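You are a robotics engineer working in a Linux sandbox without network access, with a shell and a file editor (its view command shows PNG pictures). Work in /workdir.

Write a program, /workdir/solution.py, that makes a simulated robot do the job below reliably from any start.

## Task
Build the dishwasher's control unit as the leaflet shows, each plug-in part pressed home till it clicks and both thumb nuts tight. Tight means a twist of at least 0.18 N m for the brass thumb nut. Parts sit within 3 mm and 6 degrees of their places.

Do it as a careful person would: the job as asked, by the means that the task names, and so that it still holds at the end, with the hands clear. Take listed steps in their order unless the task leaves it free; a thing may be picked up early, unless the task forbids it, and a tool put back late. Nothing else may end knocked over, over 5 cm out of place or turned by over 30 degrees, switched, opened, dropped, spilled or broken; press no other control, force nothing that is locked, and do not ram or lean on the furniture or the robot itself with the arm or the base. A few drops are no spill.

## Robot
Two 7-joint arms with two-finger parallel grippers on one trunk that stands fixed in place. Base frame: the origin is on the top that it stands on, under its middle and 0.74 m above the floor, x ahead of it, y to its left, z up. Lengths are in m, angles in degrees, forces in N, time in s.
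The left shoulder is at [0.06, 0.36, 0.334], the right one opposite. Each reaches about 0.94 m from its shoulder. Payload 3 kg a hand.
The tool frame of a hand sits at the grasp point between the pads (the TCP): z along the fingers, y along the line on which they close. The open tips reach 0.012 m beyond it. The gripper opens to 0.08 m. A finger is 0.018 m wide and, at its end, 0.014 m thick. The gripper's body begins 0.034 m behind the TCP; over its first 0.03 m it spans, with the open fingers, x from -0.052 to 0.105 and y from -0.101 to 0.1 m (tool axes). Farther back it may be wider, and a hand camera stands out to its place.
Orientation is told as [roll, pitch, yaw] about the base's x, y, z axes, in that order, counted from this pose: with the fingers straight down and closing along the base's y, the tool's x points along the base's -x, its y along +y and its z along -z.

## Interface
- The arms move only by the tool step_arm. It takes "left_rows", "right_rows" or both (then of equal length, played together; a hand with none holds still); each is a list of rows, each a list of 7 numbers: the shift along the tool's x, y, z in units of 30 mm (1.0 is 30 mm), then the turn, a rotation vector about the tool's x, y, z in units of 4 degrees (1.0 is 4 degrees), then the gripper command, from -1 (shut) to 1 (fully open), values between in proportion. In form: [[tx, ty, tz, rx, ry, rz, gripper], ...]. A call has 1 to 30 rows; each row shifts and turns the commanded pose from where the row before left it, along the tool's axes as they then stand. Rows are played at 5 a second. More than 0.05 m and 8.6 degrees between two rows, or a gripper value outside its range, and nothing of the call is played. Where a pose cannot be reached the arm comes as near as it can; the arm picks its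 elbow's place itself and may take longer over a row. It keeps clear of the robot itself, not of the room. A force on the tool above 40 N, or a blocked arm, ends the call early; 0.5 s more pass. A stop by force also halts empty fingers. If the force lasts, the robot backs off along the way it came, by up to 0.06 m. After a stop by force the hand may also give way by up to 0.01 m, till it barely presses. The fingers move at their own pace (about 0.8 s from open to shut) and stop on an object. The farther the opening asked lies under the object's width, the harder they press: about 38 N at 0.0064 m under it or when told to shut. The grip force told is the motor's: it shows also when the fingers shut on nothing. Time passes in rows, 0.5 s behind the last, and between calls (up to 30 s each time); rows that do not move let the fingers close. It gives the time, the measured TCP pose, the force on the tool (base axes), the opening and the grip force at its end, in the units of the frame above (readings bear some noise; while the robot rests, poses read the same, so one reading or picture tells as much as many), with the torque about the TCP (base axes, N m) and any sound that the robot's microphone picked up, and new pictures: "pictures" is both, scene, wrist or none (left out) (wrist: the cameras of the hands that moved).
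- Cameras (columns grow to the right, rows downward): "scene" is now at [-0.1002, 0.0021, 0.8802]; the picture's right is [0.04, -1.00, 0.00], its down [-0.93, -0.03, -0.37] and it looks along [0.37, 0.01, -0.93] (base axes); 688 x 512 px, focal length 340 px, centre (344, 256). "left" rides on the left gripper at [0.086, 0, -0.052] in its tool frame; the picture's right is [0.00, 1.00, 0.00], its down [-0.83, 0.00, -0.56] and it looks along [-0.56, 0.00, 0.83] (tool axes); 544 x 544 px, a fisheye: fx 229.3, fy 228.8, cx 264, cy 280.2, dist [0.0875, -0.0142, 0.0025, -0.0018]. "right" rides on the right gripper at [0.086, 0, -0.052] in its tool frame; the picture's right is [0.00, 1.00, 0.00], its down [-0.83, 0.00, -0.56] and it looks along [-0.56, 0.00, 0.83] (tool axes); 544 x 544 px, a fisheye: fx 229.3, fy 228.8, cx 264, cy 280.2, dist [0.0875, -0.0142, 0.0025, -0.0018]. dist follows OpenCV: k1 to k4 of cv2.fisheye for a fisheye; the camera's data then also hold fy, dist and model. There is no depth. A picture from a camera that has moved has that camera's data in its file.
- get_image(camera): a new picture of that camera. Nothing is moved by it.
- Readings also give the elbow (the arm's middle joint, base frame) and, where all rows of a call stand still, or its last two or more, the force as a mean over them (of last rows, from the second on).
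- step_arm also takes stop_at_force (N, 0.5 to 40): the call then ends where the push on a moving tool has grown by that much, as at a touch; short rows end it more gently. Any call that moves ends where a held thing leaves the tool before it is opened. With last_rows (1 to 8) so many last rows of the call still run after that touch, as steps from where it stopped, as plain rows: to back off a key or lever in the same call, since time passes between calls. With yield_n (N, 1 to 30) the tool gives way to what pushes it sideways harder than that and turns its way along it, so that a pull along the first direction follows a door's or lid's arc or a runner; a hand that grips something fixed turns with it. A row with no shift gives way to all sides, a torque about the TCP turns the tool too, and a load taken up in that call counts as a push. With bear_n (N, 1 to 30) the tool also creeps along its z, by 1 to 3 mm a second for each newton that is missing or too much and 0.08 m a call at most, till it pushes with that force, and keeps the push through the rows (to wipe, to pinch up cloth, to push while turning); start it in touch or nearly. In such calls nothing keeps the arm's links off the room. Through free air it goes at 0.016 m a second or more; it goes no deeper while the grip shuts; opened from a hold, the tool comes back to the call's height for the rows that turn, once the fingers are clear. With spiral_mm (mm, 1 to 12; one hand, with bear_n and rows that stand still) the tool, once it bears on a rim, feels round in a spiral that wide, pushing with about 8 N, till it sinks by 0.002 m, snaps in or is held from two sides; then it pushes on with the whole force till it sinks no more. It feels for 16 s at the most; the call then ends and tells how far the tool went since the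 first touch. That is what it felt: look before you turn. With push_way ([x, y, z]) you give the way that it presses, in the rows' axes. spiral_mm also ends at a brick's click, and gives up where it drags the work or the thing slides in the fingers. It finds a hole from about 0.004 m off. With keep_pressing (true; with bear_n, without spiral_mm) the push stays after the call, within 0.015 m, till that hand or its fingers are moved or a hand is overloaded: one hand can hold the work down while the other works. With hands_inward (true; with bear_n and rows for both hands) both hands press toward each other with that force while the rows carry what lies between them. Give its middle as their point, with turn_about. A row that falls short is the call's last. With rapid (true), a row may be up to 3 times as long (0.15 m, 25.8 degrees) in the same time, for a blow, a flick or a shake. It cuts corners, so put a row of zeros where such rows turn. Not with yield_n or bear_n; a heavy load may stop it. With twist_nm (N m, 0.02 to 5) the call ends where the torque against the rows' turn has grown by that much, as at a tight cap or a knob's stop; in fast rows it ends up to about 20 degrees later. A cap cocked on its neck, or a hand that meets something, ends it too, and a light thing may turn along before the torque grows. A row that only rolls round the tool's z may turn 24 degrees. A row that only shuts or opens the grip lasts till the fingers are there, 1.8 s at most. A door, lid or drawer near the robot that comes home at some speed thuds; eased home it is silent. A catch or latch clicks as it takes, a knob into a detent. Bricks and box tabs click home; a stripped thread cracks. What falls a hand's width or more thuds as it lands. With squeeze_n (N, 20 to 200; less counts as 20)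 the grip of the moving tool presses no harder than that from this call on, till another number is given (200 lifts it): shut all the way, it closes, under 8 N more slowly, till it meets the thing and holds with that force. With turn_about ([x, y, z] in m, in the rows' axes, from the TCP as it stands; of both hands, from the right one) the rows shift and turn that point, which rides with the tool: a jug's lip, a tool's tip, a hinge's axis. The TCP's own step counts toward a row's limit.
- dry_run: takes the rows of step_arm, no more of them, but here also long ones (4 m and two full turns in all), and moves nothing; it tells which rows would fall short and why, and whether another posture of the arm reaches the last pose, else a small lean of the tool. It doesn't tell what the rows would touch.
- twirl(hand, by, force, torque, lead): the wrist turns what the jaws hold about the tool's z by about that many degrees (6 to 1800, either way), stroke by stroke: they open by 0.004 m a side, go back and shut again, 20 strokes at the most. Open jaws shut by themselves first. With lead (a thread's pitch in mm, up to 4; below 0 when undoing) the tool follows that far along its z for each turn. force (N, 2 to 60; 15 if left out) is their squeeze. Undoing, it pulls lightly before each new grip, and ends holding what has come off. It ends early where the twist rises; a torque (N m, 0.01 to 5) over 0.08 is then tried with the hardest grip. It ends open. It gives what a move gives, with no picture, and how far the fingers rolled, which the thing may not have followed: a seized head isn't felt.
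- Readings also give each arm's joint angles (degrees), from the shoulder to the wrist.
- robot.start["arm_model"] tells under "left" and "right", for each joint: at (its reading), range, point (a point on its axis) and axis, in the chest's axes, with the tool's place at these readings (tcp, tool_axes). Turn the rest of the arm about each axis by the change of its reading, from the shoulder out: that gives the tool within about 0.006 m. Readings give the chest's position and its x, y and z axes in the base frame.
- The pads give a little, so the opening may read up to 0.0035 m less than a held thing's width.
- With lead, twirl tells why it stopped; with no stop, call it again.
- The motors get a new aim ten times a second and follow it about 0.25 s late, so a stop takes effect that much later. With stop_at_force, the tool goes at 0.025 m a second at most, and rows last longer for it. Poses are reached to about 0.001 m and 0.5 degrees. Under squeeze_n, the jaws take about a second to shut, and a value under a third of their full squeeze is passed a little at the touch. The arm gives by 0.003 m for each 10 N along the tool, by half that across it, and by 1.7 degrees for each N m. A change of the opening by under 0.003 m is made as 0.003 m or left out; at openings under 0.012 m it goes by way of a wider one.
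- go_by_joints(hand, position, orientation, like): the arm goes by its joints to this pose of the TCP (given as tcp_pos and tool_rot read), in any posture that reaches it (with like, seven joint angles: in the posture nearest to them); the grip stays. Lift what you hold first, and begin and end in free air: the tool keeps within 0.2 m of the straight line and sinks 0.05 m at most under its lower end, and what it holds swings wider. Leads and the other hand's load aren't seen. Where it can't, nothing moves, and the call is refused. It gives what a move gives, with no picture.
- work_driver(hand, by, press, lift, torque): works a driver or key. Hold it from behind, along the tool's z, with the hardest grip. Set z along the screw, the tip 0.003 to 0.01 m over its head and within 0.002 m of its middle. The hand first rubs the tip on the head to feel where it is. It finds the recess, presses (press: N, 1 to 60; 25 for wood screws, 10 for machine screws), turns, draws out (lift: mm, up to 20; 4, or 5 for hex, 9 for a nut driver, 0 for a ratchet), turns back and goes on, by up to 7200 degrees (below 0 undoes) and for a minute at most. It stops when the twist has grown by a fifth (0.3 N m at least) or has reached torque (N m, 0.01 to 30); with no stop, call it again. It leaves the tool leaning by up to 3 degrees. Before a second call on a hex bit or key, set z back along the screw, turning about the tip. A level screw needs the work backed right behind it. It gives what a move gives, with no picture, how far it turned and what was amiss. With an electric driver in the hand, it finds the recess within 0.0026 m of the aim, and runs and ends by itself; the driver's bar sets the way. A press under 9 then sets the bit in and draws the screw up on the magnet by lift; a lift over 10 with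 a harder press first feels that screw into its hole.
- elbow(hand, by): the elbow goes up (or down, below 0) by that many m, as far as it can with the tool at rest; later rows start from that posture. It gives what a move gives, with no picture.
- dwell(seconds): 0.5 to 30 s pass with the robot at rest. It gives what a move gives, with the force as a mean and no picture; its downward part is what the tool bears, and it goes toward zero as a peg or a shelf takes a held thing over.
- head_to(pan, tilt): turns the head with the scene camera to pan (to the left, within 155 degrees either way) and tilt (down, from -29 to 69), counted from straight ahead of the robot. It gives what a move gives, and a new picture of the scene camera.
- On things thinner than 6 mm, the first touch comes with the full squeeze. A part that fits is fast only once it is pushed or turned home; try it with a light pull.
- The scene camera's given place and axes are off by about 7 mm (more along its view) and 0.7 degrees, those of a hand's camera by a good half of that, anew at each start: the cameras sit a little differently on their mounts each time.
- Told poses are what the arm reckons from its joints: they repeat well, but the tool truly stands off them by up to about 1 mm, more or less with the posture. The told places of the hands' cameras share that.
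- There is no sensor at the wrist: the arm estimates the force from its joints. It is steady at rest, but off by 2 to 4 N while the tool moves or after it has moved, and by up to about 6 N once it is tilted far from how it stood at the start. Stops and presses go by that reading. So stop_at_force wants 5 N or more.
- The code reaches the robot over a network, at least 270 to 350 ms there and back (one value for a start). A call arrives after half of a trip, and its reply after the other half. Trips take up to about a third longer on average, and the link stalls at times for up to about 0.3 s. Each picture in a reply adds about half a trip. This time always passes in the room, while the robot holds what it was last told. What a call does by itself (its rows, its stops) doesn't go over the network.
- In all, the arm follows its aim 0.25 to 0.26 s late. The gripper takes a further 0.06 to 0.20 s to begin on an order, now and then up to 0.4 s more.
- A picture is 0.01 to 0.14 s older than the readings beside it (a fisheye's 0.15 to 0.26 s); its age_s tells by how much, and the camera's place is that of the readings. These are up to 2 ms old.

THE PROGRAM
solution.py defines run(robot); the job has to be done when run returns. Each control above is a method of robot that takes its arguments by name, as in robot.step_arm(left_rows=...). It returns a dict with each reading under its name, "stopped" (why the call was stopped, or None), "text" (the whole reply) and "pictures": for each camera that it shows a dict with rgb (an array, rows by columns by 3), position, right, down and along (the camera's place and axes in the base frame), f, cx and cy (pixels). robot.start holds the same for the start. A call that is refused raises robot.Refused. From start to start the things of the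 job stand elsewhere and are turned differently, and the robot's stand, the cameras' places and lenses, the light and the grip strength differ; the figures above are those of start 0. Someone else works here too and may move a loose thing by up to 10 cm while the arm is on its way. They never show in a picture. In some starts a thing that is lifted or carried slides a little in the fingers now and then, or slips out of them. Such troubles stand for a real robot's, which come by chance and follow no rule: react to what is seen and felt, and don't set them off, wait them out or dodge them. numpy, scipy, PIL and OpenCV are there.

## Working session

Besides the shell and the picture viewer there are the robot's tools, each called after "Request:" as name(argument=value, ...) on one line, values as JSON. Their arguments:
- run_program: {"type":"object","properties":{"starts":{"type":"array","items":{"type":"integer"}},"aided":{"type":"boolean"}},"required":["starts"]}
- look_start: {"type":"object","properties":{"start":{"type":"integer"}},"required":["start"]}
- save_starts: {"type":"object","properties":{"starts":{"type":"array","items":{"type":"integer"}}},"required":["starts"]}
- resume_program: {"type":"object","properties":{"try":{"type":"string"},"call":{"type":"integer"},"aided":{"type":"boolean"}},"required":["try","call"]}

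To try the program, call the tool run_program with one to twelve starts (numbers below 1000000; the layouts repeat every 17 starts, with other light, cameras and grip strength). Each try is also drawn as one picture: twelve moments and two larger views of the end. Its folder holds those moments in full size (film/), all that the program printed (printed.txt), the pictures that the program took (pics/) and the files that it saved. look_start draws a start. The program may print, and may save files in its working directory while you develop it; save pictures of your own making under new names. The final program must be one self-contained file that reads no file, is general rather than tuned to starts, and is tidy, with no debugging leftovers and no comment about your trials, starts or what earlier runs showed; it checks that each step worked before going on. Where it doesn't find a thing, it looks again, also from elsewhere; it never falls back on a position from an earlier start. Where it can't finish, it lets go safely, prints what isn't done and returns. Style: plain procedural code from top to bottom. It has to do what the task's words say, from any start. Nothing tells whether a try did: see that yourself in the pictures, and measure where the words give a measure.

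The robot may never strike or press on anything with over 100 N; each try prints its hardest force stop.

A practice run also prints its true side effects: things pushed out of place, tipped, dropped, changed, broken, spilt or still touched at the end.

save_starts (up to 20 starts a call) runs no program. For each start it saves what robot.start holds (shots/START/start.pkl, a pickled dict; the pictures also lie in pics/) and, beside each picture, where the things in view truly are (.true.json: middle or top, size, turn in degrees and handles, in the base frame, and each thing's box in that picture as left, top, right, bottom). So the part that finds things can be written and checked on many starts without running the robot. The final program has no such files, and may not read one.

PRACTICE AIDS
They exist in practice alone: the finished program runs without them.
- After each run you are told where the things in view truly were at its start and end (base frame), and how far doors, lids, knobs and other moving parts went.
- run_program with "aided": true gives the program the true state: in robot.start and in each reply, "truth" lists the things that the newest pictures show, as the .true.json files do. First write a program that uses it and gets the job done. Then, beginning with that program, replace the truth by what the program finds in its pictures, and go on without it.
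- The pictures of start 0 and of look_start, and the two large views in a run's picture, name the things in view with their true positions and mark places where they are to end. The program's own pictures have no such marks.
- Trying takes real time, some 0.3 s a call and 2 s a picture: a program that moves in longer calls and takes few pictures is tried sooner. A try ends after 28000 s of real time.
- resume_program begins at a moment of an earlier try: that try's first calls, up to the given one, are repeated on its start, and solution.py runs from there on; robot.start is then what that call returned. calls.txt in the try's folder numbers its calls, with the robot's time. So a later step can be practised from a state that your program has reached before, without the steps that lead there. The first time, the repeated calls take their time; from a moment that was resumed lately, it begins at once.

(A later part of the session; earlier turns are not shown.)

```bash
cd /workdir; ls; tail -40 runs/024_start32/log.txt
```

```text
__pycache__
ba.py
ba0.pkl
ba8.pkl
build.sh
cal.pkl
cfg.json
cp.py
crop.py
dev.py
dev_draw.py
e1.py
e2.py
e3.py
e4.py
e5.py
ed.py
ex
fake.py
fin.py
final.py
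final_a.py
fit.pkl
fix1.py
fix2.py
fix3.py
fix4.py
fix5.py
fix6.py
ins.py
lg.sh
m1.py
marks.py
marks0.pkl
marks1.pkl
mkcp.py
pics
plot.py
replay.py
runs
seq.py
shot.py
shots
smoke.py
solution.py
src
src_021
start0
t1.py
t10.py
t11.py
t11b.py
t12.py
t13.py
t14.py
t15.py
t16.py
t17.py
t18.py
t19.py
t2.py
t20.py
t21.py
t22.py
t23.py
t24.py
t25.py
t26.py
t27.py
t28.py
t29.py
t3.py
t30.py
t31.py
t32.py
t33.py
t34.py
t4.py
t40.py
t5.py
t6.py
t7.py
t8.py
t9.py
v
vis.py
1016 2250s step_ r (13, 0.04) stop_a=7.0 p 413.1,-276.4,15.3 r -0.1,0.1,-29.9 F 0,-1,1 T 0.02,0.02,0.20 w 42.0  
1017 2252s step_ r (1, -1.0)  p 413.1,-276.5,15.4 r -0.1,0.1,-29.9 F 0,-1,1 T 0.04,0.00,0.20 w 25.0  
1018 2254s step_ r (6, -1.0)  p 411.9,-276.5,80.6 r -0.1,0.1,-30.0 F -0,-2,0 T -0.05,-0.07,0.11 w 25.0  
1019 2256s go_by r   p 313.1,130.0,121.3 r 0.2,-0.1,14.4 F -1,-2,-0 T 0.31,-0.21,0.05 w 25.0  
1020 pic 1018 right
   # board [ 0.386 -0.247 -0.085]
1021 2258s step_ r (1, -1.0)  p 314.5,130.1,121.0 r 0.0,0.2,14.5 F 2,-3,1 T 0.48,0.13,0.04 w 25.0  
1022 2260s step_ r (2, -1.0) stop_a=7.0 p 314.5,129.7,107.3 r 0.0,0.1,14.5 F 1,-2,-1 T 0.25,-0.04,0.12 w 25.0  
1023 2262s step_ r (19, -1.0) stop_a=7.0 p 315.2,128.8,98.2 r 0.0,0.2,14.5 F 0,-3,1 T 0.11,-0.19,0.07 w 25.0 STOP: stopped in row 9 touch 
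   # first stop [ 0.6   -0.786 15.799]
1024 2265s step_ r (7, -1.0) bear_n=14.0 push_w=[-0.003490651415223732, 5.421010862427522e-20, 0.9999939076577904] spiral=4 p 315.1,128.6,89.1 r 0.1,-0.1,14.5 F 2,-3,1 T 0.25,0.07,-0.18 w 24.8 STOP: stopped in row 7 (right hand): it sank and bears again, or is held from two sides; the commanded pose is now the measured one {'the right tool went since the first touch': [-0.0001, -0.0006, -0.009]}
   # spiral [ 0.5   -0.986  6.699]
   # spiral [ 0.5   -0.986  6.699]
1025 2306s twirl r  by=540 lead=1.0 torque=0.28 force=30 p 314.4,128.3,87.4 r 0.1,0.1,13.8 F -0,-2,0 T 0.13,-0.16,0.03 w 39.3  {'fingers rolled': 540.0, 'strokes': 5}
   # twirl 1.5 0 [-0.2   -1.286  4.999]
1026 2308s step_ r (3, -0.06)  p 315.7,128.4,87.8 r 0.1,0.1,29.6 F 1,-2,1 T 0.13,0.14,0.09 w 39.3  
1027 2349s twirl r  by=540 lead=1.0 torque=0.28 force=30 p 314.3,128.4,86.9 r -0.3,0.6,29.3 F 0,-2,-0 T 0.22,0.10,0.05 w 39.3  {'fingers rolled': 540.0, 'strokes': 5}
   # twirl 3.0 0 [-0.3   -1.186  4.499]
1028 2350s step_ r (1, -0.06)  p 315.0,128.2,85.4 r 0.0,0.0,29.3 F -0,-2,1 T 0.03,-0.04,0.07 w 39.3  
1029 2392s twirl r  by=540 lead=1.0 torque=0.28 force=30 p 315.0,128.3,83.7 r -0.8,-0.5,28.8 F -1,-2,0 T 0.21,-0.12,-0.04 w 39.3  {'fingers rolled': 540.0, 'strokes': 5}
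   # twirl 4.5 0 [ 0.4   -1.286  1.299]
1030 2393s step_ r (1, -0.06)  p 314.7,128.8,85.2 r 0.1,0.2,29.4 F 1,-3,-1 T 0.25,0.10,0.13 w 39.3  
1031 2434s twirl r  by=540 lead=1.0 torque=0.28 force=30 p 314.3,128.5,82.7 r 0.1,0.3,29.4 F -1,-3,1 T 0.06,-0.18,0.06 w 39.3  {'fingers rolled': 540.0, 'strokes': 5}
   # twirl 6.0 0 [-0.3   -1.086  0.299]
1032 2435s step_ r (1, -0.06)  p 315.4,128.4,83.8 r 0.1,0.3,29.4 F -1,-2,2 T 0.11,-0.16,0.07 w 39.3  
1033 2463s twirl r  by=540 lead=1.0 torque=0.28 force=30 p 314.2,128.0,83.1 r 0.0,0.5,27.0 F 0,-3,1 T 0.16,-0.12,0.05 w 39.5 STOP: the twist at the wrist rose to the torque asked for {'fingers rolled': 101.0, 'strokes': 4}
   # twirl 6.3 1 [-0.4   -1.586  0.699]
1034 2464s step_ r (1, -0.06)  p 315.0,128.2,83.2 r -0.2,0.0,29.7 F 0,-1,2 T 0.00,-0.08,0.05 w 39.5  
1035 2476s twirl r  by=540 lead=1.0 torque=0.28 force=30 p 315.3,128.5,83.1 r -0.1,0.0,25.1 F -0,-2,1 T 0.21,-0.05,-0.04 w 38.2 STOP: the twist at the wrist rose to the torque asked for {'fingers rolled': 1.0, 'strokes': 2}
   # twirl 6.3 2 [ 0.7   -1.086  0.699]
1036 2477s step_ r (1, -0.06)  p 315.2,128.5,83.0 r -0.1,0.0,29.5 F -0,-2,1 T 0.16,-0.04,-0.03 w 38.2  
1037 2478s step_ r (1, -1.0)  p 315.2,128.5,83.0 r -0.1,0.0,29.2 F 0,-2,2 T 0.28,0.10,-0.09 w 24.1  
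1038 2480s step_ r (5, -1.0) twist_=0.44800000000000006 p 315.4,128.5,83.0 r 0.0,0.0,25.0 F -0,-0,1 T -0.03,-0.16,-0.15 w 24.1 STOP: stopped in row 3 (right hand): the torque grew by the amount asked; the commanded pose is now the measured one 
1039 2481s step_ r (1, -0.06)  p 315.4,128.5,82.9 r 0.0,0.0,25.2 F -1,-1,1 T 0.05,-0.15,0.03 w 38.0  
1040 2482s step_ r (2, -0.06)  p 315.2,127.6,121.3 r 0.0,0.0,25.2 F -1,-2,0 T 0.16,-0.08,-0.14 w 38.0  
1041 pic 1019 right
   # board [ 0.27   0.449 -0.051]
   # checkpoint call 1041 cpu 29 [('thumb nut', (127, 0))]
1042 2486s go_by r   p 593.3,-329.6,265.3 r -1.2,0.1,12.7 F -1,-4,1 T 0.37,-0.14,0.07 w 38.0  
1043 2489s go_by r   p 331.7,-749.4,399.8 r -0.2,0.1,-0.1 F -1,-2,-0 T 0.19,-0.11,0.10 w 38.0  
```

```bash
cd /workdir; free -m; nproc; ls src; wc -l src/*; cat build.sh; cat final.py
```

```text
               total        used        free      shared  buff/cache   available
Mem:            3984         274        3772          13         122        3709
Swap:              0           0           0
2
10_geometry.py
20_robot.py
30_things.py
40_motion.py
50_pictures.py
55_board.py
60_parts.py
62_astray.py
65_looking.py
70_planning.py
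80_handling.py
90_run.py
   145 src/10_geometry.py
   110 src/20_robot.py
   109 src/30_things.py
   357 src/40_motion.py
   107 src/50_pictures.py
   156 src/55_board.py
   244 src/60_parts.py
    66 src/62_astray.py
   217 src/65_looking.py
   259 src/70_planning.py
   388 src/80_handling.py
    54 src/90_run.py
  2212 total
#!/bin/bash
# ./build.sh [extra files]  -> solution.py
cd /workdir; cat src/*.py "$@" > solution.py; python3 -m py_compile solution.py
"strips the development hooks: src -> solution.py"
import glob,re,ast
s=''.join(open(f).read() for f in sorted(glob.glob('/workdir/src/*.py')))
s=re.sub(r'^ *(note\(.*\)|checkpoint\(\))\n','',s,flags=re.M)
a=s.index('    if not resume():\n');b=s.index('    while world["steps"] and not enough():')
body=s[a:b].split('\n')[1:]
s=s[:a]+'\n'.join(l[4:] for l in body)+s[b:].replace(' and not enough()','')
s=re.sub(r'\n+(# -{20})',r'\n\n\n\1',s).rstrip('\n')+'\n'
ast.parse(s)
for w in ('note(','checkpoint','resume(','enough(','open(','pickle','cfg'): assert not re.search(r'(?<![a-z_])'+re.escape(w),s),w
open('/workdir/solution.py','w').write(s);print(len(s.split('\n')),'lines; longest',max(map(len,s.split('\n'))))
```

```bash
cd /workdir; export OMP_NUM_THREADS=1; python3 final.py; cp solution.py final_b.py; python3 -m pyflakes solution.py 2>&1 | head; cat smoke.py | head -30; sed -n '/^def run/,$p' solution.py
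```

```text
2191 lines; longest 120
python3.13: No module named pyflakes
import glob,pickle,sys,numpy as np,time
src=open('/workdir/solution.py').read() if sys.argv[1]=='new' else ''.join(open(f).read() for f in sorted(glob.glob('/workdir/src_021/*.py')))+'\ndef note(*a): pass\n'
exec(src);np.set_printoptions(precision=4,suppress=True)
run_='021_start41'
def pic(n):
    r=pickle.load(open(f'runs/{run_}/shots/{n:03d}.pkl','rb'));p=picture_from(r['shot'],r['hand'],r['q'],r['w']);p['number']=n;return p,r
world.update(board=np.zeros(3),leaflet=None,parts=[dict(kind=k,state='missing') for k in KINDS for s in KINDS[k]['seats']],mount={h:np.zeros(6) for h in HANDS},load={h:None for h in HANDS},empty=[],missed=[],active='left',barred=[],random=np.random.default_rng(1))
far=[pic(n)[0] for n in range(14)];near=[pic(n)[0] for n in range(14,24)]
world['leaflet']=find_leaflet(far);b=green_patch(far);world['board']=b;print(world['leaflet'],b,calibrate(near,far,b),world['board'])
adopt(sightings(KINDS,AS_DELIVERED.get,far+near,WORK_AREA),0);print(np.array([p.get('p',np.zeros(3)) for p in world['parts']]).sum(0),len(missing_parts()))
world['at_first']=world['board'],part_solids();print(locate_board(near[0],world['board']))
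r=pic(34)[1];world['told']={h+'_joint angles':r['q'][h] for h in HANDS}
pl=plan_move(world['parts'][0],(36,52));print(pl['cost'],pl['before'],len(viewpoints(world['parts'][0]['p'],(.2,.25),(70,80),ALL_YAWS,HANDS) if sys.argv[1]=='new' else viewpoint(world['parts'][0]['p'],(.2,.25),(70,80),ALL_YAWS,HANDS)))
world['parts']=r['parts'];new=[pic(n)[0] for n in range(34,44)]
pairs=[(min(near,key=lambda o:abs(o['joints']-p['joints']).max()+999*(o['hand']!=p['hand'])),p) for p in new]
print(stray_pose('capacitor',[(n,change_map('capacitor',o,n)) for o,n in pairs])[::2])
def run(robot):
    world.clear()
    world.update(robot=robot, told=dict(robot.start), board=None, leaflet=None, active="left", pictures=[], taken=0,
                 barred=[], empty=[], missed=[], searches=0, bumps=0, board_doubted=False, doubts=[],
                 random=np.random.default_rng(1), load={hand: None for hand in HANDS},
                 grip={hand: 1.0 for hand in HANDS}, mount={hand: np.zeros(6) for hand in HANDS})
    world.update(aim={hand: tcp(hand) for hand in HANDS}, in_air={hand: tcp(hand) for hand in HANDS})
    world["steps"] = [(kind, seat) for kind in KINDS for seat in KINDS[kind]["seats"]]
    world["parts"] = [dict(kind=kind, state="missing") for kind, _ in world["steps"]]
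    try:
        build()
    except (Stuck, robot.Refused) as reason:
        print(f"Stopped: {reason}.")
    withdraw()
    for doubt in world["doubts"]:
        print(f"Not sure: {doubt}.")
    if world["steps"]:
        print("Not done:", ", ".join(kind for kind, _ in world["steps"]))
    else:
        print("All parts are fitted.")
```

```bash
cd /workdir; cat src/40_motion.py
```

```text
# ---------------------------------------------------------------- moving

PARKED = np.array([-55.0, -15, 0, 125, 0, 70, -55])
CREEP_STEP = 0.0012
LIFTS = (0.015, 0.04, 0.07, 0.11, 0.17)


class Dropped(Exception):
    """The part that a hand carried has slipped out of its fingers."""


class Stuck(Exception):
    """The job can't be carried on safely."""


def command(control, **arguments):
    """Calls one of the robot's controls and keeps its readings."""
    reply = getattr(world["robot"], control)(**arguments)
    world["told"].update({name: value for name, value in reply.items() if name != "pictures"})
    return reply


def check_load(hand):
    if world["load"][hand] and (opening(hand) < 0.007 or "left the tool" in str(world["told"]["stopped"])):
        raise Dropped


def joints(hand):
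    return np.array(world["told"][hand + "_joint angles"])


def tcp(hand):
    told = world["told"]
    R = Rotation.from_euler("xyz", told[hand + "_tool_rot"], degrees=True).as_matrix() @ DOWNWARD
    return np.array(told[hand + "_tcp_pos"]), R


def opening(hand):
    return world["told"][hand + "_grip_width"]


def loads():
    """The solids of what the hands hold."""
    held = [placed(placed(shape_of(load[0]), *load[1:]), *tcp(hand)) for hand, load in world["load"].items() if load]
    return np.concatenate(held + [TABLE[:0]])


def opaque_parts():
    """The solids of the parts, but for the guard's clear plate."""
    solids = np.r_[part_solids(), loads()]
    return solids[solids[:, 3] < 0.1]


def hand_solids(width, load=None):
    """The hand in the tool frame, with the part that it holds as (kind, p, R)."""
    shape = np.r_[PALM, fingers(width)]
    return shape if load is None else np.r_[shape, placed(shape_of(load[0]), load[1], load[2])]


def whole_arm(hand, q):
    return np.r_[arm_solids(hand, q), placed(hand_solids(FULL_OPENING), *frames(hand, q)[6])]


def surroundings(hand, skip=None, other=None):
    """All that this arm must keep clear of, with the other arm parked unless its joints are given.

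    The arms' controller stays well away from the robot's feet and from the other arm."""
    arm = whole_arm(OTHER[hand], PARKED if other is None else other)
    shoulder = solid(SHOULDER[hand] / MM, radius=105)
    return np.r_[TABLE, FENCE, MAST, swollen(np.r_[FEET, arm], 0.027), [shoulder], furnishings(), part_solids(skip)]


def stance(hand, p, R, fixed, near=None, within=28):
    """The best posture for a tool pose and its cost, or None; with near, the one next to that."""
    q = postures(hand, p, R)
    if near is None:
        q = q[np.argsort(strain(q))[:24]]
    else:
        change = abs(q - near) * [0.45, 1, 0.45, 1, 1, 1, 1]
        q = q[[i for i in np.argsort(norm(change))[:3] if change[i].max() < within]]
    if not len(q):
        return None
    gap = np.minimum(clearance(arm_solids(hand, q, 2), fixed), folding(hand, q) - 0.018)
    cost = strain(q) + np.maximum(0.03 - gap, 0) * 80 + 1000 * (gap < 0.004)
    return (q[cost.argmin()], cost.min()) if cost.min() < 1000 else None


def swing_is_free(hand, qa, qb, shape, fixed):
    """Whether the arm can go straight from one posture to another by its joints.

    It has to stay above anything unknown on the table, and away from what is known, as far as its ends allow."""
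    q = np.linspace(qa, qb, 4 + int(abs(qb - qa).max() / 2.5))
    p, R = frames(hand, q)[6]
    line = np.linspace(p[0], p[-1], len(q))
    if norm(p - line).max() > 0.17 or p[:, 2].min() < min(p[0, 2], p[-1, 2]) - 0.035:
        return False
    movers = np.concatenate([arm_solids(hand, q, 2), placed(shape, p, R)], 1)

    def is_kept(gap, usual):
        wanted = np.minimum(gap[0] + 0.1 * norm(p - p[0]), gap[-1] + 0.1 * norm(p - p[-1])) - 0.002
        return bool((gap >= np.minimum(wanted, usual)).all())

    return (is_kept(lowest(movers), 0.058) and is_kept(folding(hand, q), 0.018)
            and is_kept(clearance(movers, fixed[1:]), 0.018))


def waypoints(hand, start, goal, fixed):
    """Postures by way of which the arm can mostly get from start to goal."""
    stops = []
    for q in (start, goal):
        p, R = frames(hand, q)[6]
        for shift in (0.05 * UP, 0.14 * UP, -0.1 * R[:, 2], 0.3 * UP):
            found = stance(hand, p + shift, R, fixed, q, 90)
            stops += [found[0]] if found else []
        easy = np.array([np.clip(q[0], -40, 60), -10, 0, 115, 0, 75, np.clip(q[6], -180, 90)])
        stops += [easy, (q + easy) / 2, (q + easy) / 2 + [0, -10, 0, -20, 0, 0, 0], q + [0, 0, 0, -25, 0, 0, 0]]
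    middle = (start + goal) / 2
    stops += [middle, middle + [0, -15, 0, -10, 0, 0, 0], middle + [0, -30, 0, -20, 0, 0, 0]]
    return np.array(stops + [[q1, -10, 0, 115, 0, 75, middle[6]] for q1 in (-30, 10, 45)])


def low_waypoints(hand, start, goal, fixed):
    """Postures between start and goal in which the tool stays low: on the straight line, or drawn in from it."""
    between = np.linspace(start, goal, 7)
    p, R = frames(hand, between)[6]
    line = np.linspace(p[0], p[-1], 7)
    inward = np.array([0.28, 0, 0]) - line * [1, 1, 0]
    found = [stance(hand, line[i] + share * inward[i] + lift * UP, R[i], fixed, between[i], 70)
             for i in range(7) for share in (0, 0.35)[:2 - i % 2] for lift in LIFTS]
    return np.reshape([stop[0] for stop in found if stop], (-1, 7))


def detours(hand, start, goal, is_roomy, is_open):
    """The postures of a winding way from start to goal, found by growing random trees from both; maybe none."""
    random, trees = np.random.default_rng(1), ([[start]], [[goal]])
    places = [[frames(hand, q)[6][0]] for q in (start, goal)]
    ceiling = max(places[0][0][2], places[1][0][2]) + 0.25
    for i in range(1600):
        tree, other = trees[i % 2], trees[1 - i % 2]
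        target = places[random.integers(2)][0] + random.normal(size=3) * [0.2, 0.2, 0.08] + 0.08 * UP
        chain = tree[norm(places[i % 2] - target).argmin()]
        p, R = frames(hand, chain[-1])[6]
        p = p + (target - p) * min(1, random.uniform(0.03, 0.12) / norm(target - p))
        near = chain[-1] + np.clip(other[0][0] - chain[-1], -10, 10) + random.normal(size=7) * 8
        q = postures(hand, p, spin(random.normal(size=3) * [8, 8, 20]) @ R if i % 3 else frames(hand, near)[6][1])
        if not len(q) or p[2] > ceiling:
            continue
        q = q[norm(q - near).argmin()]
        if is_roomy(q) and is_open(chain[-1], q):
            tree.append(chain + [q])
            places[i % 2].append(p)
            nearest = min(other, key=lambda chain: norm(chain[-1] - q))
            if is_open(q, nearest[-1]):
                return np.array(tree[-1][1:] + nearest[1:])
    return np.zeros((0, 7))


def efforts(hand, nodes, low):
    """The cost of the swing between any two postures: its time, and if it is to stay low, its height as well."""
    ends = np.broadcast_arrays(nodes[:, None], nodes)
    heights = frames(hand, np.linspace(*ends, 5))[6][0][..., 2] if low else np.zeros(1)
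    return (50 + abs(ends[0] - ends[1]).max(-1)) * (1 + np.maximum(heights - 0.1, 0).mean(0) / 0.02)


def chain_through(nodes, costs, is_open):
    """The cheapest chain of open swings from the first node to the second, or None."""
    ahead = costs[:, 1] * (np.arange(len(nodes)) != 1)
    for _ in range(3):
        ahead = np.minimum(ahead, (costs + ahead).min(1))
    reached, queue = set(), [(0.0, 0.0, [0])]
    for _ in range(3000):
        while queue and queue[0][2][-1] in reached:
            heapq.heappop(queue)
        if not queue:
            break
        _, spent, chain = heapq.heappop(queue)
        last = chain[-1]
        if last and not is_open(nodes[chain[-2]], nodes[last]):
            continue
        if last == 1:
            return nodes[chain]
        reached.add(last)
        for i in set(range(len(nodes))) - reached:
            heapq.heappush(queue, (spent + costs[last, i] + 1.3 * ahead[i], spent + costs[last, i], chain + [i]))
    return None


def route(hand, start, goal, shape, fixed, refused=(), low=False):
    """The postures after the start on a free way to the goal, or None."""
    def is_open(qa, qb):
        tried = any(abs(np.r_[qa - a, qb - b]).max() < 4 or abs(np.r_[qa - b, qb - a]).max() < 4 for a, b in refused)
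        return not tried and swing_is_free(hand, qa, qb, shape, fixed)

    def room(q):
        movers = np.concatenate([arm_solids(hand, q, 2), placed(shape, *frames(hand, q)[6])], -2)
        return np.minimum(np.minimum(clearance(movers, fixed), lowest(movers) - 0.04), folding(hand, q) - 0.018)

    def chain_by(*stops):
        nodes = np.concatenate([ends, *stops])
        return chain_through(nodes, efforts(hand, nodes, low), is_open)

    if not low and is_open(start, goal):
        return [goal]
    ends = np.array([start, goal])
    stops = np.clip(waypoints(hand, start, goal, fixed), LOW + 5, HIGH - 5)
    stops = stops[room(stops) > 0.012]
    if low:
        lower_stops = np.r_[ends, low_waypoints(hand, start, goal, fixed)]
        stops = np.r_[stops, lower_stops[2:][room(lower_stops)[2:] > 0.017]]
    if frames(hand, goal)[6][0][2] < frames(hand, start)[6][0][2]:
        ends = ends[::-1]
    chain = chain_by(stops)
    if chain is None:
        least, most = np.clip(room(ends).min() - 0.001, 0.004, 0.012), max(5, strain(ends).max() + 1)
        winding = detours(hand, start, goal, lambda q: strain(q) < most and room(q) > least, is_open)
        chain = chain_by(winding, stops) if len(winding) else None
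    return None if chain is None else list(chain if (chain[0] == start).all() else chain[::-1])[1:]


def go_straight(hand, q):
    """Moves the joints straight to a posture. Tells whether the arm got there; None if it was refused."""
    p, R = frames(hand, q)[6]
    angles = Rotation.from_matrix(R @ DOWNWARD).as_euler("xyz", degrees=True)
    try:
        command("go_by_joints", hand=hand, position=p.tolist(), orientation=angles.tolist(), like=q.tolist())
    except world["robot"].Refused:
        return None
    arrived = bool(norm(tcp(hand)[0] - p) < 0.004)
    world["aim"][hand] = world["in_air"][hand] = (p, R) if arrived else tcp(hand)
    check_load(hand)
    return arrived


def has_bumped(hand):
    told = world["told"]
    return "force" in str(told["stopped"]) or norm(np.array(told[hand + "_force"])) > 15


def back_out(hand):
    """Takes the tool a short way along a straight line, to where the arm has more room. Tells whether it could."""
    (p, R), fixed = tcp(hand), surroundings(hand, other=joints(OTHER[hand]))
    shape, options = hand_solids(opening(hand), world["load"][hand]), []
    for way in lattice([-1, 0, 1], [-1, 0, 1], [0.3, 1]):
        line = p + np.linspace(0, 0.1, 9)[:, None] * way / norm(way)
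        gaps = clearance(placed(shape, line, R), fixed[1:])
        found = stance(hand, line[4], R, fixed, joints(hand), 40)
        found = found and stance(hand, line[8], R, fixed, found[0], 40)
        if found and gaps.min() > min(gaps[0] - 0.001, 0.012):
            room = min(clearance(whole_arm(hand, found[0])[9:], STAND), folding(hand, found[0]), 0.12)
            options.append((found[1] - 60 * room, len(options), line[8]))
    if options:
        glide(hand, min(options)[2], stop_at_force=TOUCH)
        world["in_air"][hand] = world["aim"][hand]
    return bool(options)


def swing(hand, goal):
    """Takes the arm to a posture through free air, low if it carries a part. Tells whether it got there.

    Where the controller finds no way on, the tool first backs out. If the arm meets something,
    it goes back and the board is looked for anew."""
    refused, escapes = [], 0
    for _ in range(9):
        if sum((q == goal).all() for _, q in refused) == 3 + escapes:
            return False
        refusals = sum(abs(q - joints(hand)).max() < 4 for q, _ in refused)
        shape, fixed = hand_solids(opening(hand), world["load"][hand]), surroundings(hand, other=joints(OTHER[hand]))
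        chain = refusals < 3 and route(hand, joints(hand), goal, shape, fixed, refused, bool(world["load"][hand]))
        if not chain:
            if not refusals or escapes == 2 or not back_out(hand):
                return False
            escapes += 1
            continue
        for q in chain:
            before = joints(hand)
            arrived = go_straight(hand, q)
            if arrived is not None and has_bumped(hand):
                print("The arm met something on its way; going back.")
                go_straight(hand, before)
                world.update(bumps=world["bumps"] + 1, board_doubted=True)
                if world["bumps"] > 3:
                    raise Stuck("the arm keeps meeting something that it doesn't see")
                return False
            if not arrived:
                refused.append((joints(hand), q))
                break
        else:
            return True
    return False


def park(hand):
    return abs(joints(hand) - PARKED).max() < 12 or swing(hand, PARKED)


def travel(hand, goal):
    """Parks the other arm and takes this one to a posture."""
    world["active"] = hand
    park(OTHER[hand])
    return swing(hand, goal)


def glide(hand, p=None, R=None, width=None, step=0.025, creep=0.0, rests=0, **options):
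    """Moves the tool along a straight line, over the last stretch of length creep very slowly.

    The fingers are told to go to that width. Gives the reply."""
    p0, R0 = world["aim"][hand]
    p, R = p0 if p is None else p, R0 if R is None else R
    if width is not None:
        world["grip"][hand] = float(np.clip(2 * width / FULL_OPENING - 1, -1, 1))
    twist, length = spin_of(R0.T @ R), norm(p - p0) + 1e-9
    slow = np.linspace(max(1 - creep / length, 0), 1, 1 + int(np.ceil(min(creep, length) / CREEP_STEP)))
    n = int(np.clip(np.ceil(slow[0] * max(length / step, norm(twist) / 6)), 1, 31 - rests - len(slow)))
    shares = np.r_[np.linspace(0, slow[0], n + 1), slow[1:], np.ones(rests)]
    rows = [[*((R0 @ spin(twist * done)).T @ (p - p0) * more / 0.03), *(twist * more / 4), world["grip"][hand]]
            for done, more in zip(shares, np.diff(shares))]
    reply = command("step_arm", **{hand + "_rows": np.array(rows, float).tolist()}, **options)
    arrived = not reply["stopped"] and "bear_n" not in options and norm(tcp(hand)[0] - p) < 0.003
    world["aim"][hand] = (p, R) if arrived else tcp(hand)
    check_load(hand)
    return reply


def set_fingers(hand, width):
    """Opens or shuts the fingers, and repeats the order till they follow it. Tells whether they did."""
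    for attempt in range(5):
        force = glide(hand, width=width and width - 0.0005 * (attempt % 2))[hand + "_grip_force"]
        if abs(opening(hand) - width) < 0.0035 or (width == 0 and force > 10):
            return True
        note("fingers lag", opening(hand), force)
    return False


def viewpoints(target, ranges, dips, yaws, hands):
    """The hands and postures from which a camera sees the target well, the best first."""
    options = []
    for hand in hands:
        fixed = surroundings(hand)
        views = lattice(ranges, dips, yaws)
        R = tool(views[:, 2], views[:, 1] - CAMERA_DIP)
        eyes = target - views[:, :1] * apply(turn(2, views[:, 2]) @ turn(1, views[:, 1]), [1, 0, 0])
        p = eyes - R @ CAMERA_AT
        shape = hand_solids(FULL_OPENING, world["load"][hand])
        free = clearance(placed(shape, p, R), fixed) > 0.015
        cost = (views[:, 0] - ranges[0]) * 30 + abs(views[:, 1] - dips[0]) / 12 + (hand != world["active"])
        bound = np.inf
        for i in np.flatnonzero(free)[np.argsort(cost[free])]:
            if cost[i] > bound:
                break
            found = stance(hand, p[i], R[i], fixed)
            if found and not hidden(eyes[i], target[None] + 0.012 * UP, screens())[0]:
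                total = cost[i] + found[1] / 2 + abs(found[0] - joints(hand)).max() / 90
                options.append((total, len(options), hand, found[0]))
                bound = min(bound, total - 0.5)
    return [option[2:] for option in sorted(options)]
```

```bash
cd /workdir; cat src/80_handling.py
```

```text
# ---------------------------------------------------------------- handling the parts

TOUCH = 7.0
PRESSES = (14.0, 22.0, 30.0)
PITCH = 1.0 * MM
TIGHT = 0.28
MOST_MOVES = 45
MOST_SECONDS = 1300


def bar(hand, p, R):
    """Keeps later plans away from a tool pose that didn't work."""
    world["barred"].append((hand, p, R))


def tool_for(hand, p, R):
    """The tool's pose that puts the held part at this pose."""
    _, offset, tilt = world["load"][hand]
    return p - R @ tilt.T @ offset, R @ tilt.T


def held_pose(hand):
    (p, R), (_, offset, tilt) = tcp(hand), world["load"][hand]
    return p + R @ offset, R @ tilt


def height_over(hand, p):
    return tcp(hand)[0][2] - p[2]


def snapped(reply):
    return any(sound in str(reply.get("heard")) for sound in ("snap", "click"))


def rise(hand, **options):
    """Takes the tool straight up to the level at which it last stood in free air."""
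    return glide(hand, np.r_[world["aim"][hand][0][:2], world["in_air"][hand][0][2]], **options)


def let_go(hand, width):
    world["load"][hand] = None
    set_fingers(hand, width)


def refit(part, picture):
    spot, rest = spot_of(part)
    spot, _ = fit_spot(part["kind"], rest, spot, [picture], 0.003 if part["margin"] < 3 else 0.0045)
    (p,), (R,) = resting(part["kind"], rest, spot[None])
    note("refit", (p - part["p"]) / MM)
    part.update(p=p, R=R, margin=1.0)


def take_hold(part, plan):
    """Brings the fingers round a part and shuts them. Tells whether they hold it."""
    hand, (p, R), (p0, R0) = plan["hand"], plan["grasp"], (part["p"], part["R"])
    carried = hand_solids(plan["width"], plan["load"])
    onward = route(hand, plan["before"], plan["after"], carried, surroundings(hand, part))
    if not onward or not travel(hand, plan["before"]):
        note("no route")
        bar(hand, p, R)
        return False
    above = world["in_air"][hand]
    set_fingers(hand, plan["gap"])
    picture = look(hand)
    if part["state"] == "loose":
        refit(part, picture)
    change = part["R"] @ R0.T
    if part["state"] == "missing" or norm(part["p"] - p0) > 0.005 or norm(spin_of(change)) > 8:
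        return False
    p, R = part["p"] + change @ (p - p0), change @ R
    if not glide(hand, p + 0.6 * (above[0] - p), R, stop_at_force=TOUCH)["stopped"]:
        glide(hand, p, R, step=0.004, creep=0.004, stop_at_force=TOUCH)
    if norm(tcp(hand)[0] - p) > (0.006 if plan["rough"] else 0.003):
        note("blocked", (tcp(hand)[0] - p) / MM)
        glide(hand, *above)
        bar(hand, p, R)
        part["state"] = "missing" if part["state"] == "astray" else "loose"
        return False
    set_fingers(hand, 0)
    if not (0.008 if plan["rough"] else plan["width"] - 0.005) < opening(hand) < plan["width"] + 0.004:
        note("wrong width", opening(hand))
        if opening(hand) < 0.004:
            world["empty"].append(part["p"])
        set_fingers(hand, plan["gap"])
        glide(hand, *above)
        bar(hand, p, R)
        part["state"] = "missing"
        return False
    (p, R), tilt = tcp(hand), plan["load"][2]
    world["load"][hand] = (part["kind"], R.T @ (part["p"] - p) * [1, 0, 1], tilt)
    part.update(state="held", R=R @ tilt)
    return True


def set_down(part, plan, goal, certain):
    """Lowers the held part onto the table and lets go; if something is in the way, it is lifted again.

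    If it isn't certain how the part then stands, it is looked for anew."""
    hand, above = plan["hand"], world["in_air"][plan["hand"]]
    p, R = tool_for(hand, *goal)
    glide(hand, np.r_[p[:2], tcp(hand)[0][2]], R)
    if not glide(hand, p + 0.012 * UP, stop_at_force=TOUCH)["stopped"]:
        glide(hand, p - 0.003 * UP, step=CREEP_STEP, stop_at_force=5)
    note("down", (tcp(hand)[0] - p) / MM)
    if height_over(hand, p) > (0.008 if certain else 0.02):
        bar(hand, p, R)
        rise(hand)
        return
    tipped = (goal[1].T @ UP) @ (part["R"].T @ UP) < 0.7
    part.update(state="loose" if certain else "missing", p=np.r_[held_pose(hand)[0][:2], goal[0][2]], R=goal[1],
                margin=2.0, since=world["taken"], top_known=not (tipped and KINDS[part["kind"]]["mark"]), fell=False)
    let_go(hand, plan["width"] + 0.01)
    if norm(above[0][:2] - p[:2]) > 0.02:
        glide(hand, *above)
    else:
        rise(hand)
    picture = look(hand)
    if part["state"] == "loose":
        refit(part, picture)


def push(hand, force, **options):
    """Bears straight down with this force. Tells whether something snapped in."""
    return snapped(glide(hand, rests=6, bear_n=force, push_way=(-UP @ tcp(hand)[1]).tolist(), **options))


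def lower(hand, p, R, entry):
    """Lowers the held part towards the tool position p till it touches; its hole begins at entry above p.

    Tells whether the part snapped in."""
    glide(hand, np.r_[p[:2], tcp(hand)[0][2]], R)
    reply = glide(hand, p + (entry + 0.008) * UP, step=0.012, stop_at_force=TOUCH)
    if not reply["stopped"]:
        reply = glide(hand, p - 0.003 * UP, step=0.0015 if entry < 0.03 else 0.003, stop_at_force=TOUCH)
    note("first stop", (tcp(hand)[0] - p) / MM)
    return snapped(reply)


def feel_in(hand, p, heights):
    """Feels for the hole in a narrow and then a wide spiral, while the tool stays over these heights above p.

    Tells whether the part snapped in."""
    for width, height in zip((4, 8), heights):
        if height_over(hand, p) > height and push(hand, PRESSES[0], spiral_mm=width):
            return True
        note("spiral", (tcp(hand)[0] - p) / MM)
    return False


def press_from_above(hand, top, R):
    """Presses on a part's top with the shut finger tips, ever harder. Tells whether it snapped in."""
    glide(hand, np.r_[top[:2], world["in_air"][hand][0][2]], tool(heading(-R[:, 0])))
    if not set_fingers(hand, 0.006):
        return False
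    home = snapped(glide(hand, top + 0.011 * UP, step=0.004, creep=0.012, stop_at_force=TOUCH))
    home = home or any(push(hand, force) for force in PRESSES)
    if not home:
        glide(hand, tcp(hand)[0] + 0.002 * UP)
        home = snapped(glide(hand, top - 0.003 * UP, step=0.0007, stop_at_force=35))
    note("finger tips", home, (tcp(hand)[0] - top) / MM)
    rise(hand)
    return home


def plug_in(part, plan, p, R):
    """Presses the held part into its socket till it snaps, at need with the finger tips from above."""
    hand, entry = plan["hand"], RIM_TOP - BOARD_TOP
    home = lower(hand, p, R, entry) or (height_over(hand, p) < entry - 0.0013 and push(hand, PRESSES[0]))
    home = home or feel_in(hand, p, [entry - 0.0022, entry - 0.0015])
    if not home and height_over(hand, p) > entry + 0.006:
        return False
    home = home or any(push(hand, force) for force in PRESSES[1:])
    note("pressed", home, (tcp(hand)[0] - p) / MM)
    if not home and height_over(hand, p) > entry - 0.0015:
        return False
    top = seat_pose(part["kind"], plan["seat"])[0] + size_of(part["kind"])[2] / 2 * UP
    grip, load = tcp(hand), world["load"][hand]
    let_go(hand, plan["width"] + 0.004)
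    rise(hand)
    if home or press_from_above(hand, top, R):
        return True
    glide(hand, np.r_[grip[0][:2], tcp(hand)[0][2]], grip[1])
    set_fingers(hand, plan["width"] + 0.005)
    glide(hand, grip[0], step=0.004, stop_at_force=TOUCH)
    world["load"][hand] = load
    set_fingers(hand, 0)
    return holds_fast(plan)


def resists_pull(hand):
    """Pulls lightly at what the fingers hold. Tells whether it stays."""
    return bool(glide(hand, tcp(hand)[0] + 0.008 * UP, step=0.001, stop_at_force=6)["stopped"])


def holds_fast(plan):
    """Pulls lightly at a part in its socket. If it stays, it is pressed home and let go."""
    hand = plan["hand"]
    if not resists_pull(hand):
        return False
    note("holds fast")
    push(hand, PRESSES[1])
    let_go(hand, plan["width"] + 0.004)
    rise(hand)
    return True


def slip_over(part, plan, p, R):
    """Lowers the held spacer or guard over the studs and lets go. Tells whether it is down."""
    hand, entry = plan["hand"], STUD_TOP - LEVELS.get(part["kind"], BOARD_TOP)
    lower(hand, p, R, entry)
    feel_in(hand, p, [0.006, 0.006])
    if not -0.0025 < height_over(hand, p) < 0.01:
        return False
    let_go(hand, plan["width"] + 0.006)
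    rise(hand)
    return True


def turn_down(hand, p, R, gap):
    """Turns a nut down to the tool position p, till twice in a row it takes a tight nut's twist.

    Tells whether it did. The fingers end open by gap round the nut."""
    start, turns, stops = tcp(hand)[0], 0.0, 0
    for _ in range(9):
        reply = command("twirl", hand=hand, by=540, lead=PITCH / MM, torque=TIGHT, force=30)
        turns += reply.get("fingers rolled", 0) / 360
        stops = stops + 1 if "torque" in str(reply["stopped"]) and turns > 4.5 else 0
        note("twirl", round(turns, 1), stops, (tcp(hand)[0] - p) / MM)
        world["aim"][hand] = tcp(hand)
        level = np.clip(start[2] - turns * PITCH, p[2], p[2] + 0.007)
        glide(hand, np.r_[start[:2], level], R @ turn(2, -15), gap)
        if stops == 2:
            break
    return stops > 0


def screw_on(part, plan, p, R):
    """Sets the held nut on its stud and turns it tight. Tells whether it is on the stud.

    A nut that slides right down the stud, or comes off again after the turning, is upside down."""
    hand, gap = plan["hand"], plan["width"] + 0.012
    kind, offset, tilt = world["load"][hand]
    lower(hand, p, R, STUD_TOP - LEVELS[kind])
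    feel_in(hand, p, [0.011, 0.014])
    if height_over(hand, p) > 0.014:
        return False
    if height_over(hand, p) > 0.0042:
        world["load"][hand] = None
        is_tight = turn_down(hand, p, R, gap)
        set_fingers(hand, 0)
        is_there = opening(hand) > plan["width"] / 2
        if is_tight or not is_there or resists_pull(hand):
            glide(hand, R=R @ turn(2, 15), twist_nm=1.6 * TIGHT)
            set_fingers(hand, gap)
            rise(hand)
            if is_there and not is_tight:
                world["doubts"].append("a thumb nut was turned down, but wasn't felt to be tight")
            return is_there
    print("The thumb nut doesn't take the thread; it will be turned over.")
    world["load"][hand], part["R"] = (kind, offset, tilt @ OVER), part["R"] @ OVER
    return False


def check_board(picture):
    """Corrects the board's place by this picture. Tells whether it shows the board well enough."""
    for reach in (0.005, 0.012):
        spot = locate_board(picture, world["board"], reach)
        note("board", None if spot is None else (spot - world["board"]) / [MM, MM, 1])
        if spot is not None:
            set_board(spot)
            return True
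    return False


def put_in(part, plan):
    """Fits the held part. If that fails, it is lifted off again."""
    hand, kind, yaw = plan["hand"], part["kind"], world["board"][2]
    if not (check_board(look(hand)) or world["board_checked"] or kind == "thumb nut"):
        return
    goal = seat_pose(kind, plan["seat"])[0], turn(2, world["board"][2] - yaw) @ plan["goal"][1]
    fitting = {"spacer": slip_over, "guard": slip_over, "thumb nut": screw_on}.get(kind, plug_in)
    if fitting(part, plan, *tool_for(hand, *goal)):
        part.update(state="fitted", p=goal[0], R=goal[1], margin=0.3)
        check_board(look(hand))
    elif world["load"][hand]:
        rise(hand, step=0.012)
    else:
        part.update(state="missing", p=goal[0], fell=True)


def put_aside(part, plan):
    """Sets the held part down where it was taken, or else at any free place on the table."""
    hand, shape = plan["hand"], hand_solids(plan["width"] + 0.01)
    if not part.get("fell") and swing(hand, plan["before"]):
        set_down(part, plan, (part["p"], part["R"]), False)
    for *middle, yaw, _ in table_goals(part, plan["seat"], 2)(part["R"])[::5] if part["state"] == "held" else []:
        goal = np.array(middle), turn(2, yaw) @ part["R"]
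        way = way_in(hand, *tool_for(hand, *goal), shape, surroundings(hand), HOVER, True)
        if way and swing(hand, way[1]):
            set_down(part, plan, goal, False)
        if part["state"] != "held":
            return


def move(part, plan):
    """Carries out a plan. A part that can't be brought to its goal is put aside; one that slips out is missing."""
    hand, in_socket = plan["hand"], part["state"] == "astray" and plan["final"] and KINDS[part["kind"]]["mark"]
    if not take_hold(part, plan):
        return
    try:
        if in_socket and holds_fast(plan):
            part.update(state="fitted", p=plan["goal"][0], R=plan["goal"][1], margin=0.3)
            return
        glide(hand, *world["in_air"][hand], step=0.012)
        arrived = swing(hand, plan["after"])
        if not arrived:
            bar(hand, *plan["grasp"])
            bar(hand, *tool_for(hand, *plan["goal"]))
        elif plan["final"]:
            put_in(part, plan)
        else:
            set_down(part, plan, plan["goal"], not plan["rough"])
        if part["state"] == "held":
            note("put back", arrived)
            print(f"The {part['kind']} didn't get to its place; putting it aside for another try.")
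            put_aside(part, plan)
            world.update(board_checked=False, board_doubted=world["board_doubted"] or arrived)
    except Dropped:
        note("lost", held_pose(hand)[0])
        print(f"The {part['kind']} slipped out of the fingers; looking for it.")
        part.update(state="missing", p=held_pose(hand)[0] * [1, 1, 0], fell=True)
        world["load"][hand] = None
        glide(hand, *world["in_air"][hand])
        set_fingers(hand, FULL_OPENING)


def plan_rescue(part, seat):
    """A plan for a part that fell on the board: it is fitted if it stands in its seat, else taken to the table."""
    p, R = seat_pose(part["kind"], seat)
    if norm((part["p"] - p)[:2]) > 0.004 or abs(part["R"][2, 2]) < 0.96 or world["rescues"] > 1:
        return plan_shifting(part, seat)
    world["rescues"] += 1
    if not KINDS[part["kind"]]["round"] and abs(part["R"][:, 0] @ R[:, 0]) < 0.98:
        return plan_shifting(part, seat)
    part.update(p=np.r_[p[:2], part["p"][2]], R=R)
    if part["kind"] in ("spacer", "guard") and norm(part["p"] - p) < 0.006:
        part.update(state="fitted", p=p, margin=0.3)
        return None
    return plan_fitting(part, seat)


def fit(kind, seat):
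    """Gets a part of this kind into its seat. Tells whether it is there."""
    world.update(barred=[], empty=[], missed=[], board_checked=False, rescues=0, searches=0)
    idle, deadline = 0, world["told"]["time_s"] + MOST_SECONDS
    for _ in range(MOST_MOVES):
        checkpoint()
        if world["told"]["time_s"] > deadline:
            break
        if world["board_doubted"]:
            world["board_doubted"] = False
            world["board_checked"] = find_board_again()
        find_missing(kind)
        choices = [part for part in world["parts"] if part["kind"] == kind and part["state"] in ("loose", "astray")]
        choices.sort(key=lambda part: (part["state"] == "loose", not is_upright(part),
                                       norm(part["p"] - seat_pose(kind, seat)[0])))
        for part in choices:
            if part["state"] == "loose" and not part["top_known"]:
                inspect(part)
            planner = {"loose": plan_move, "astray": plan_rescue}.get(part["state"])
            plan = planner and planner(part, seat)
            note("plan", kind, seat, part["p"], part["R"][:, 2].round(1), plan and (plan["hand"], plan["final"], plan["rough"] and "rough", round(plan["cost"], 1)))
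            if plan:
                move(part, dict(plan, seat=seat))
            if part["state"] == "fitted":
                return True
            if plan or part["state"] == "missing":
                break
        else:
            idle += not world["barred"]
            world["barred"] = []
            if idle == 3:
                return False
        if any(world["load"].values()):
            raise Stuck("there is no free place for the part in the hand")
    return False
```

```bash
cd /workdir; nohup setsid sh -c 'while true; do echo $(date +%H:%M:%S) $(free -m | awk "/Mem/{print \$3}") $(ps -eo rss --sort=-rss | sed -n 2p); sleep 10; done' > mem.log 2>&1 &
cd /workdir; cmp solution.py final_b.py
```

```text
(no output)
```

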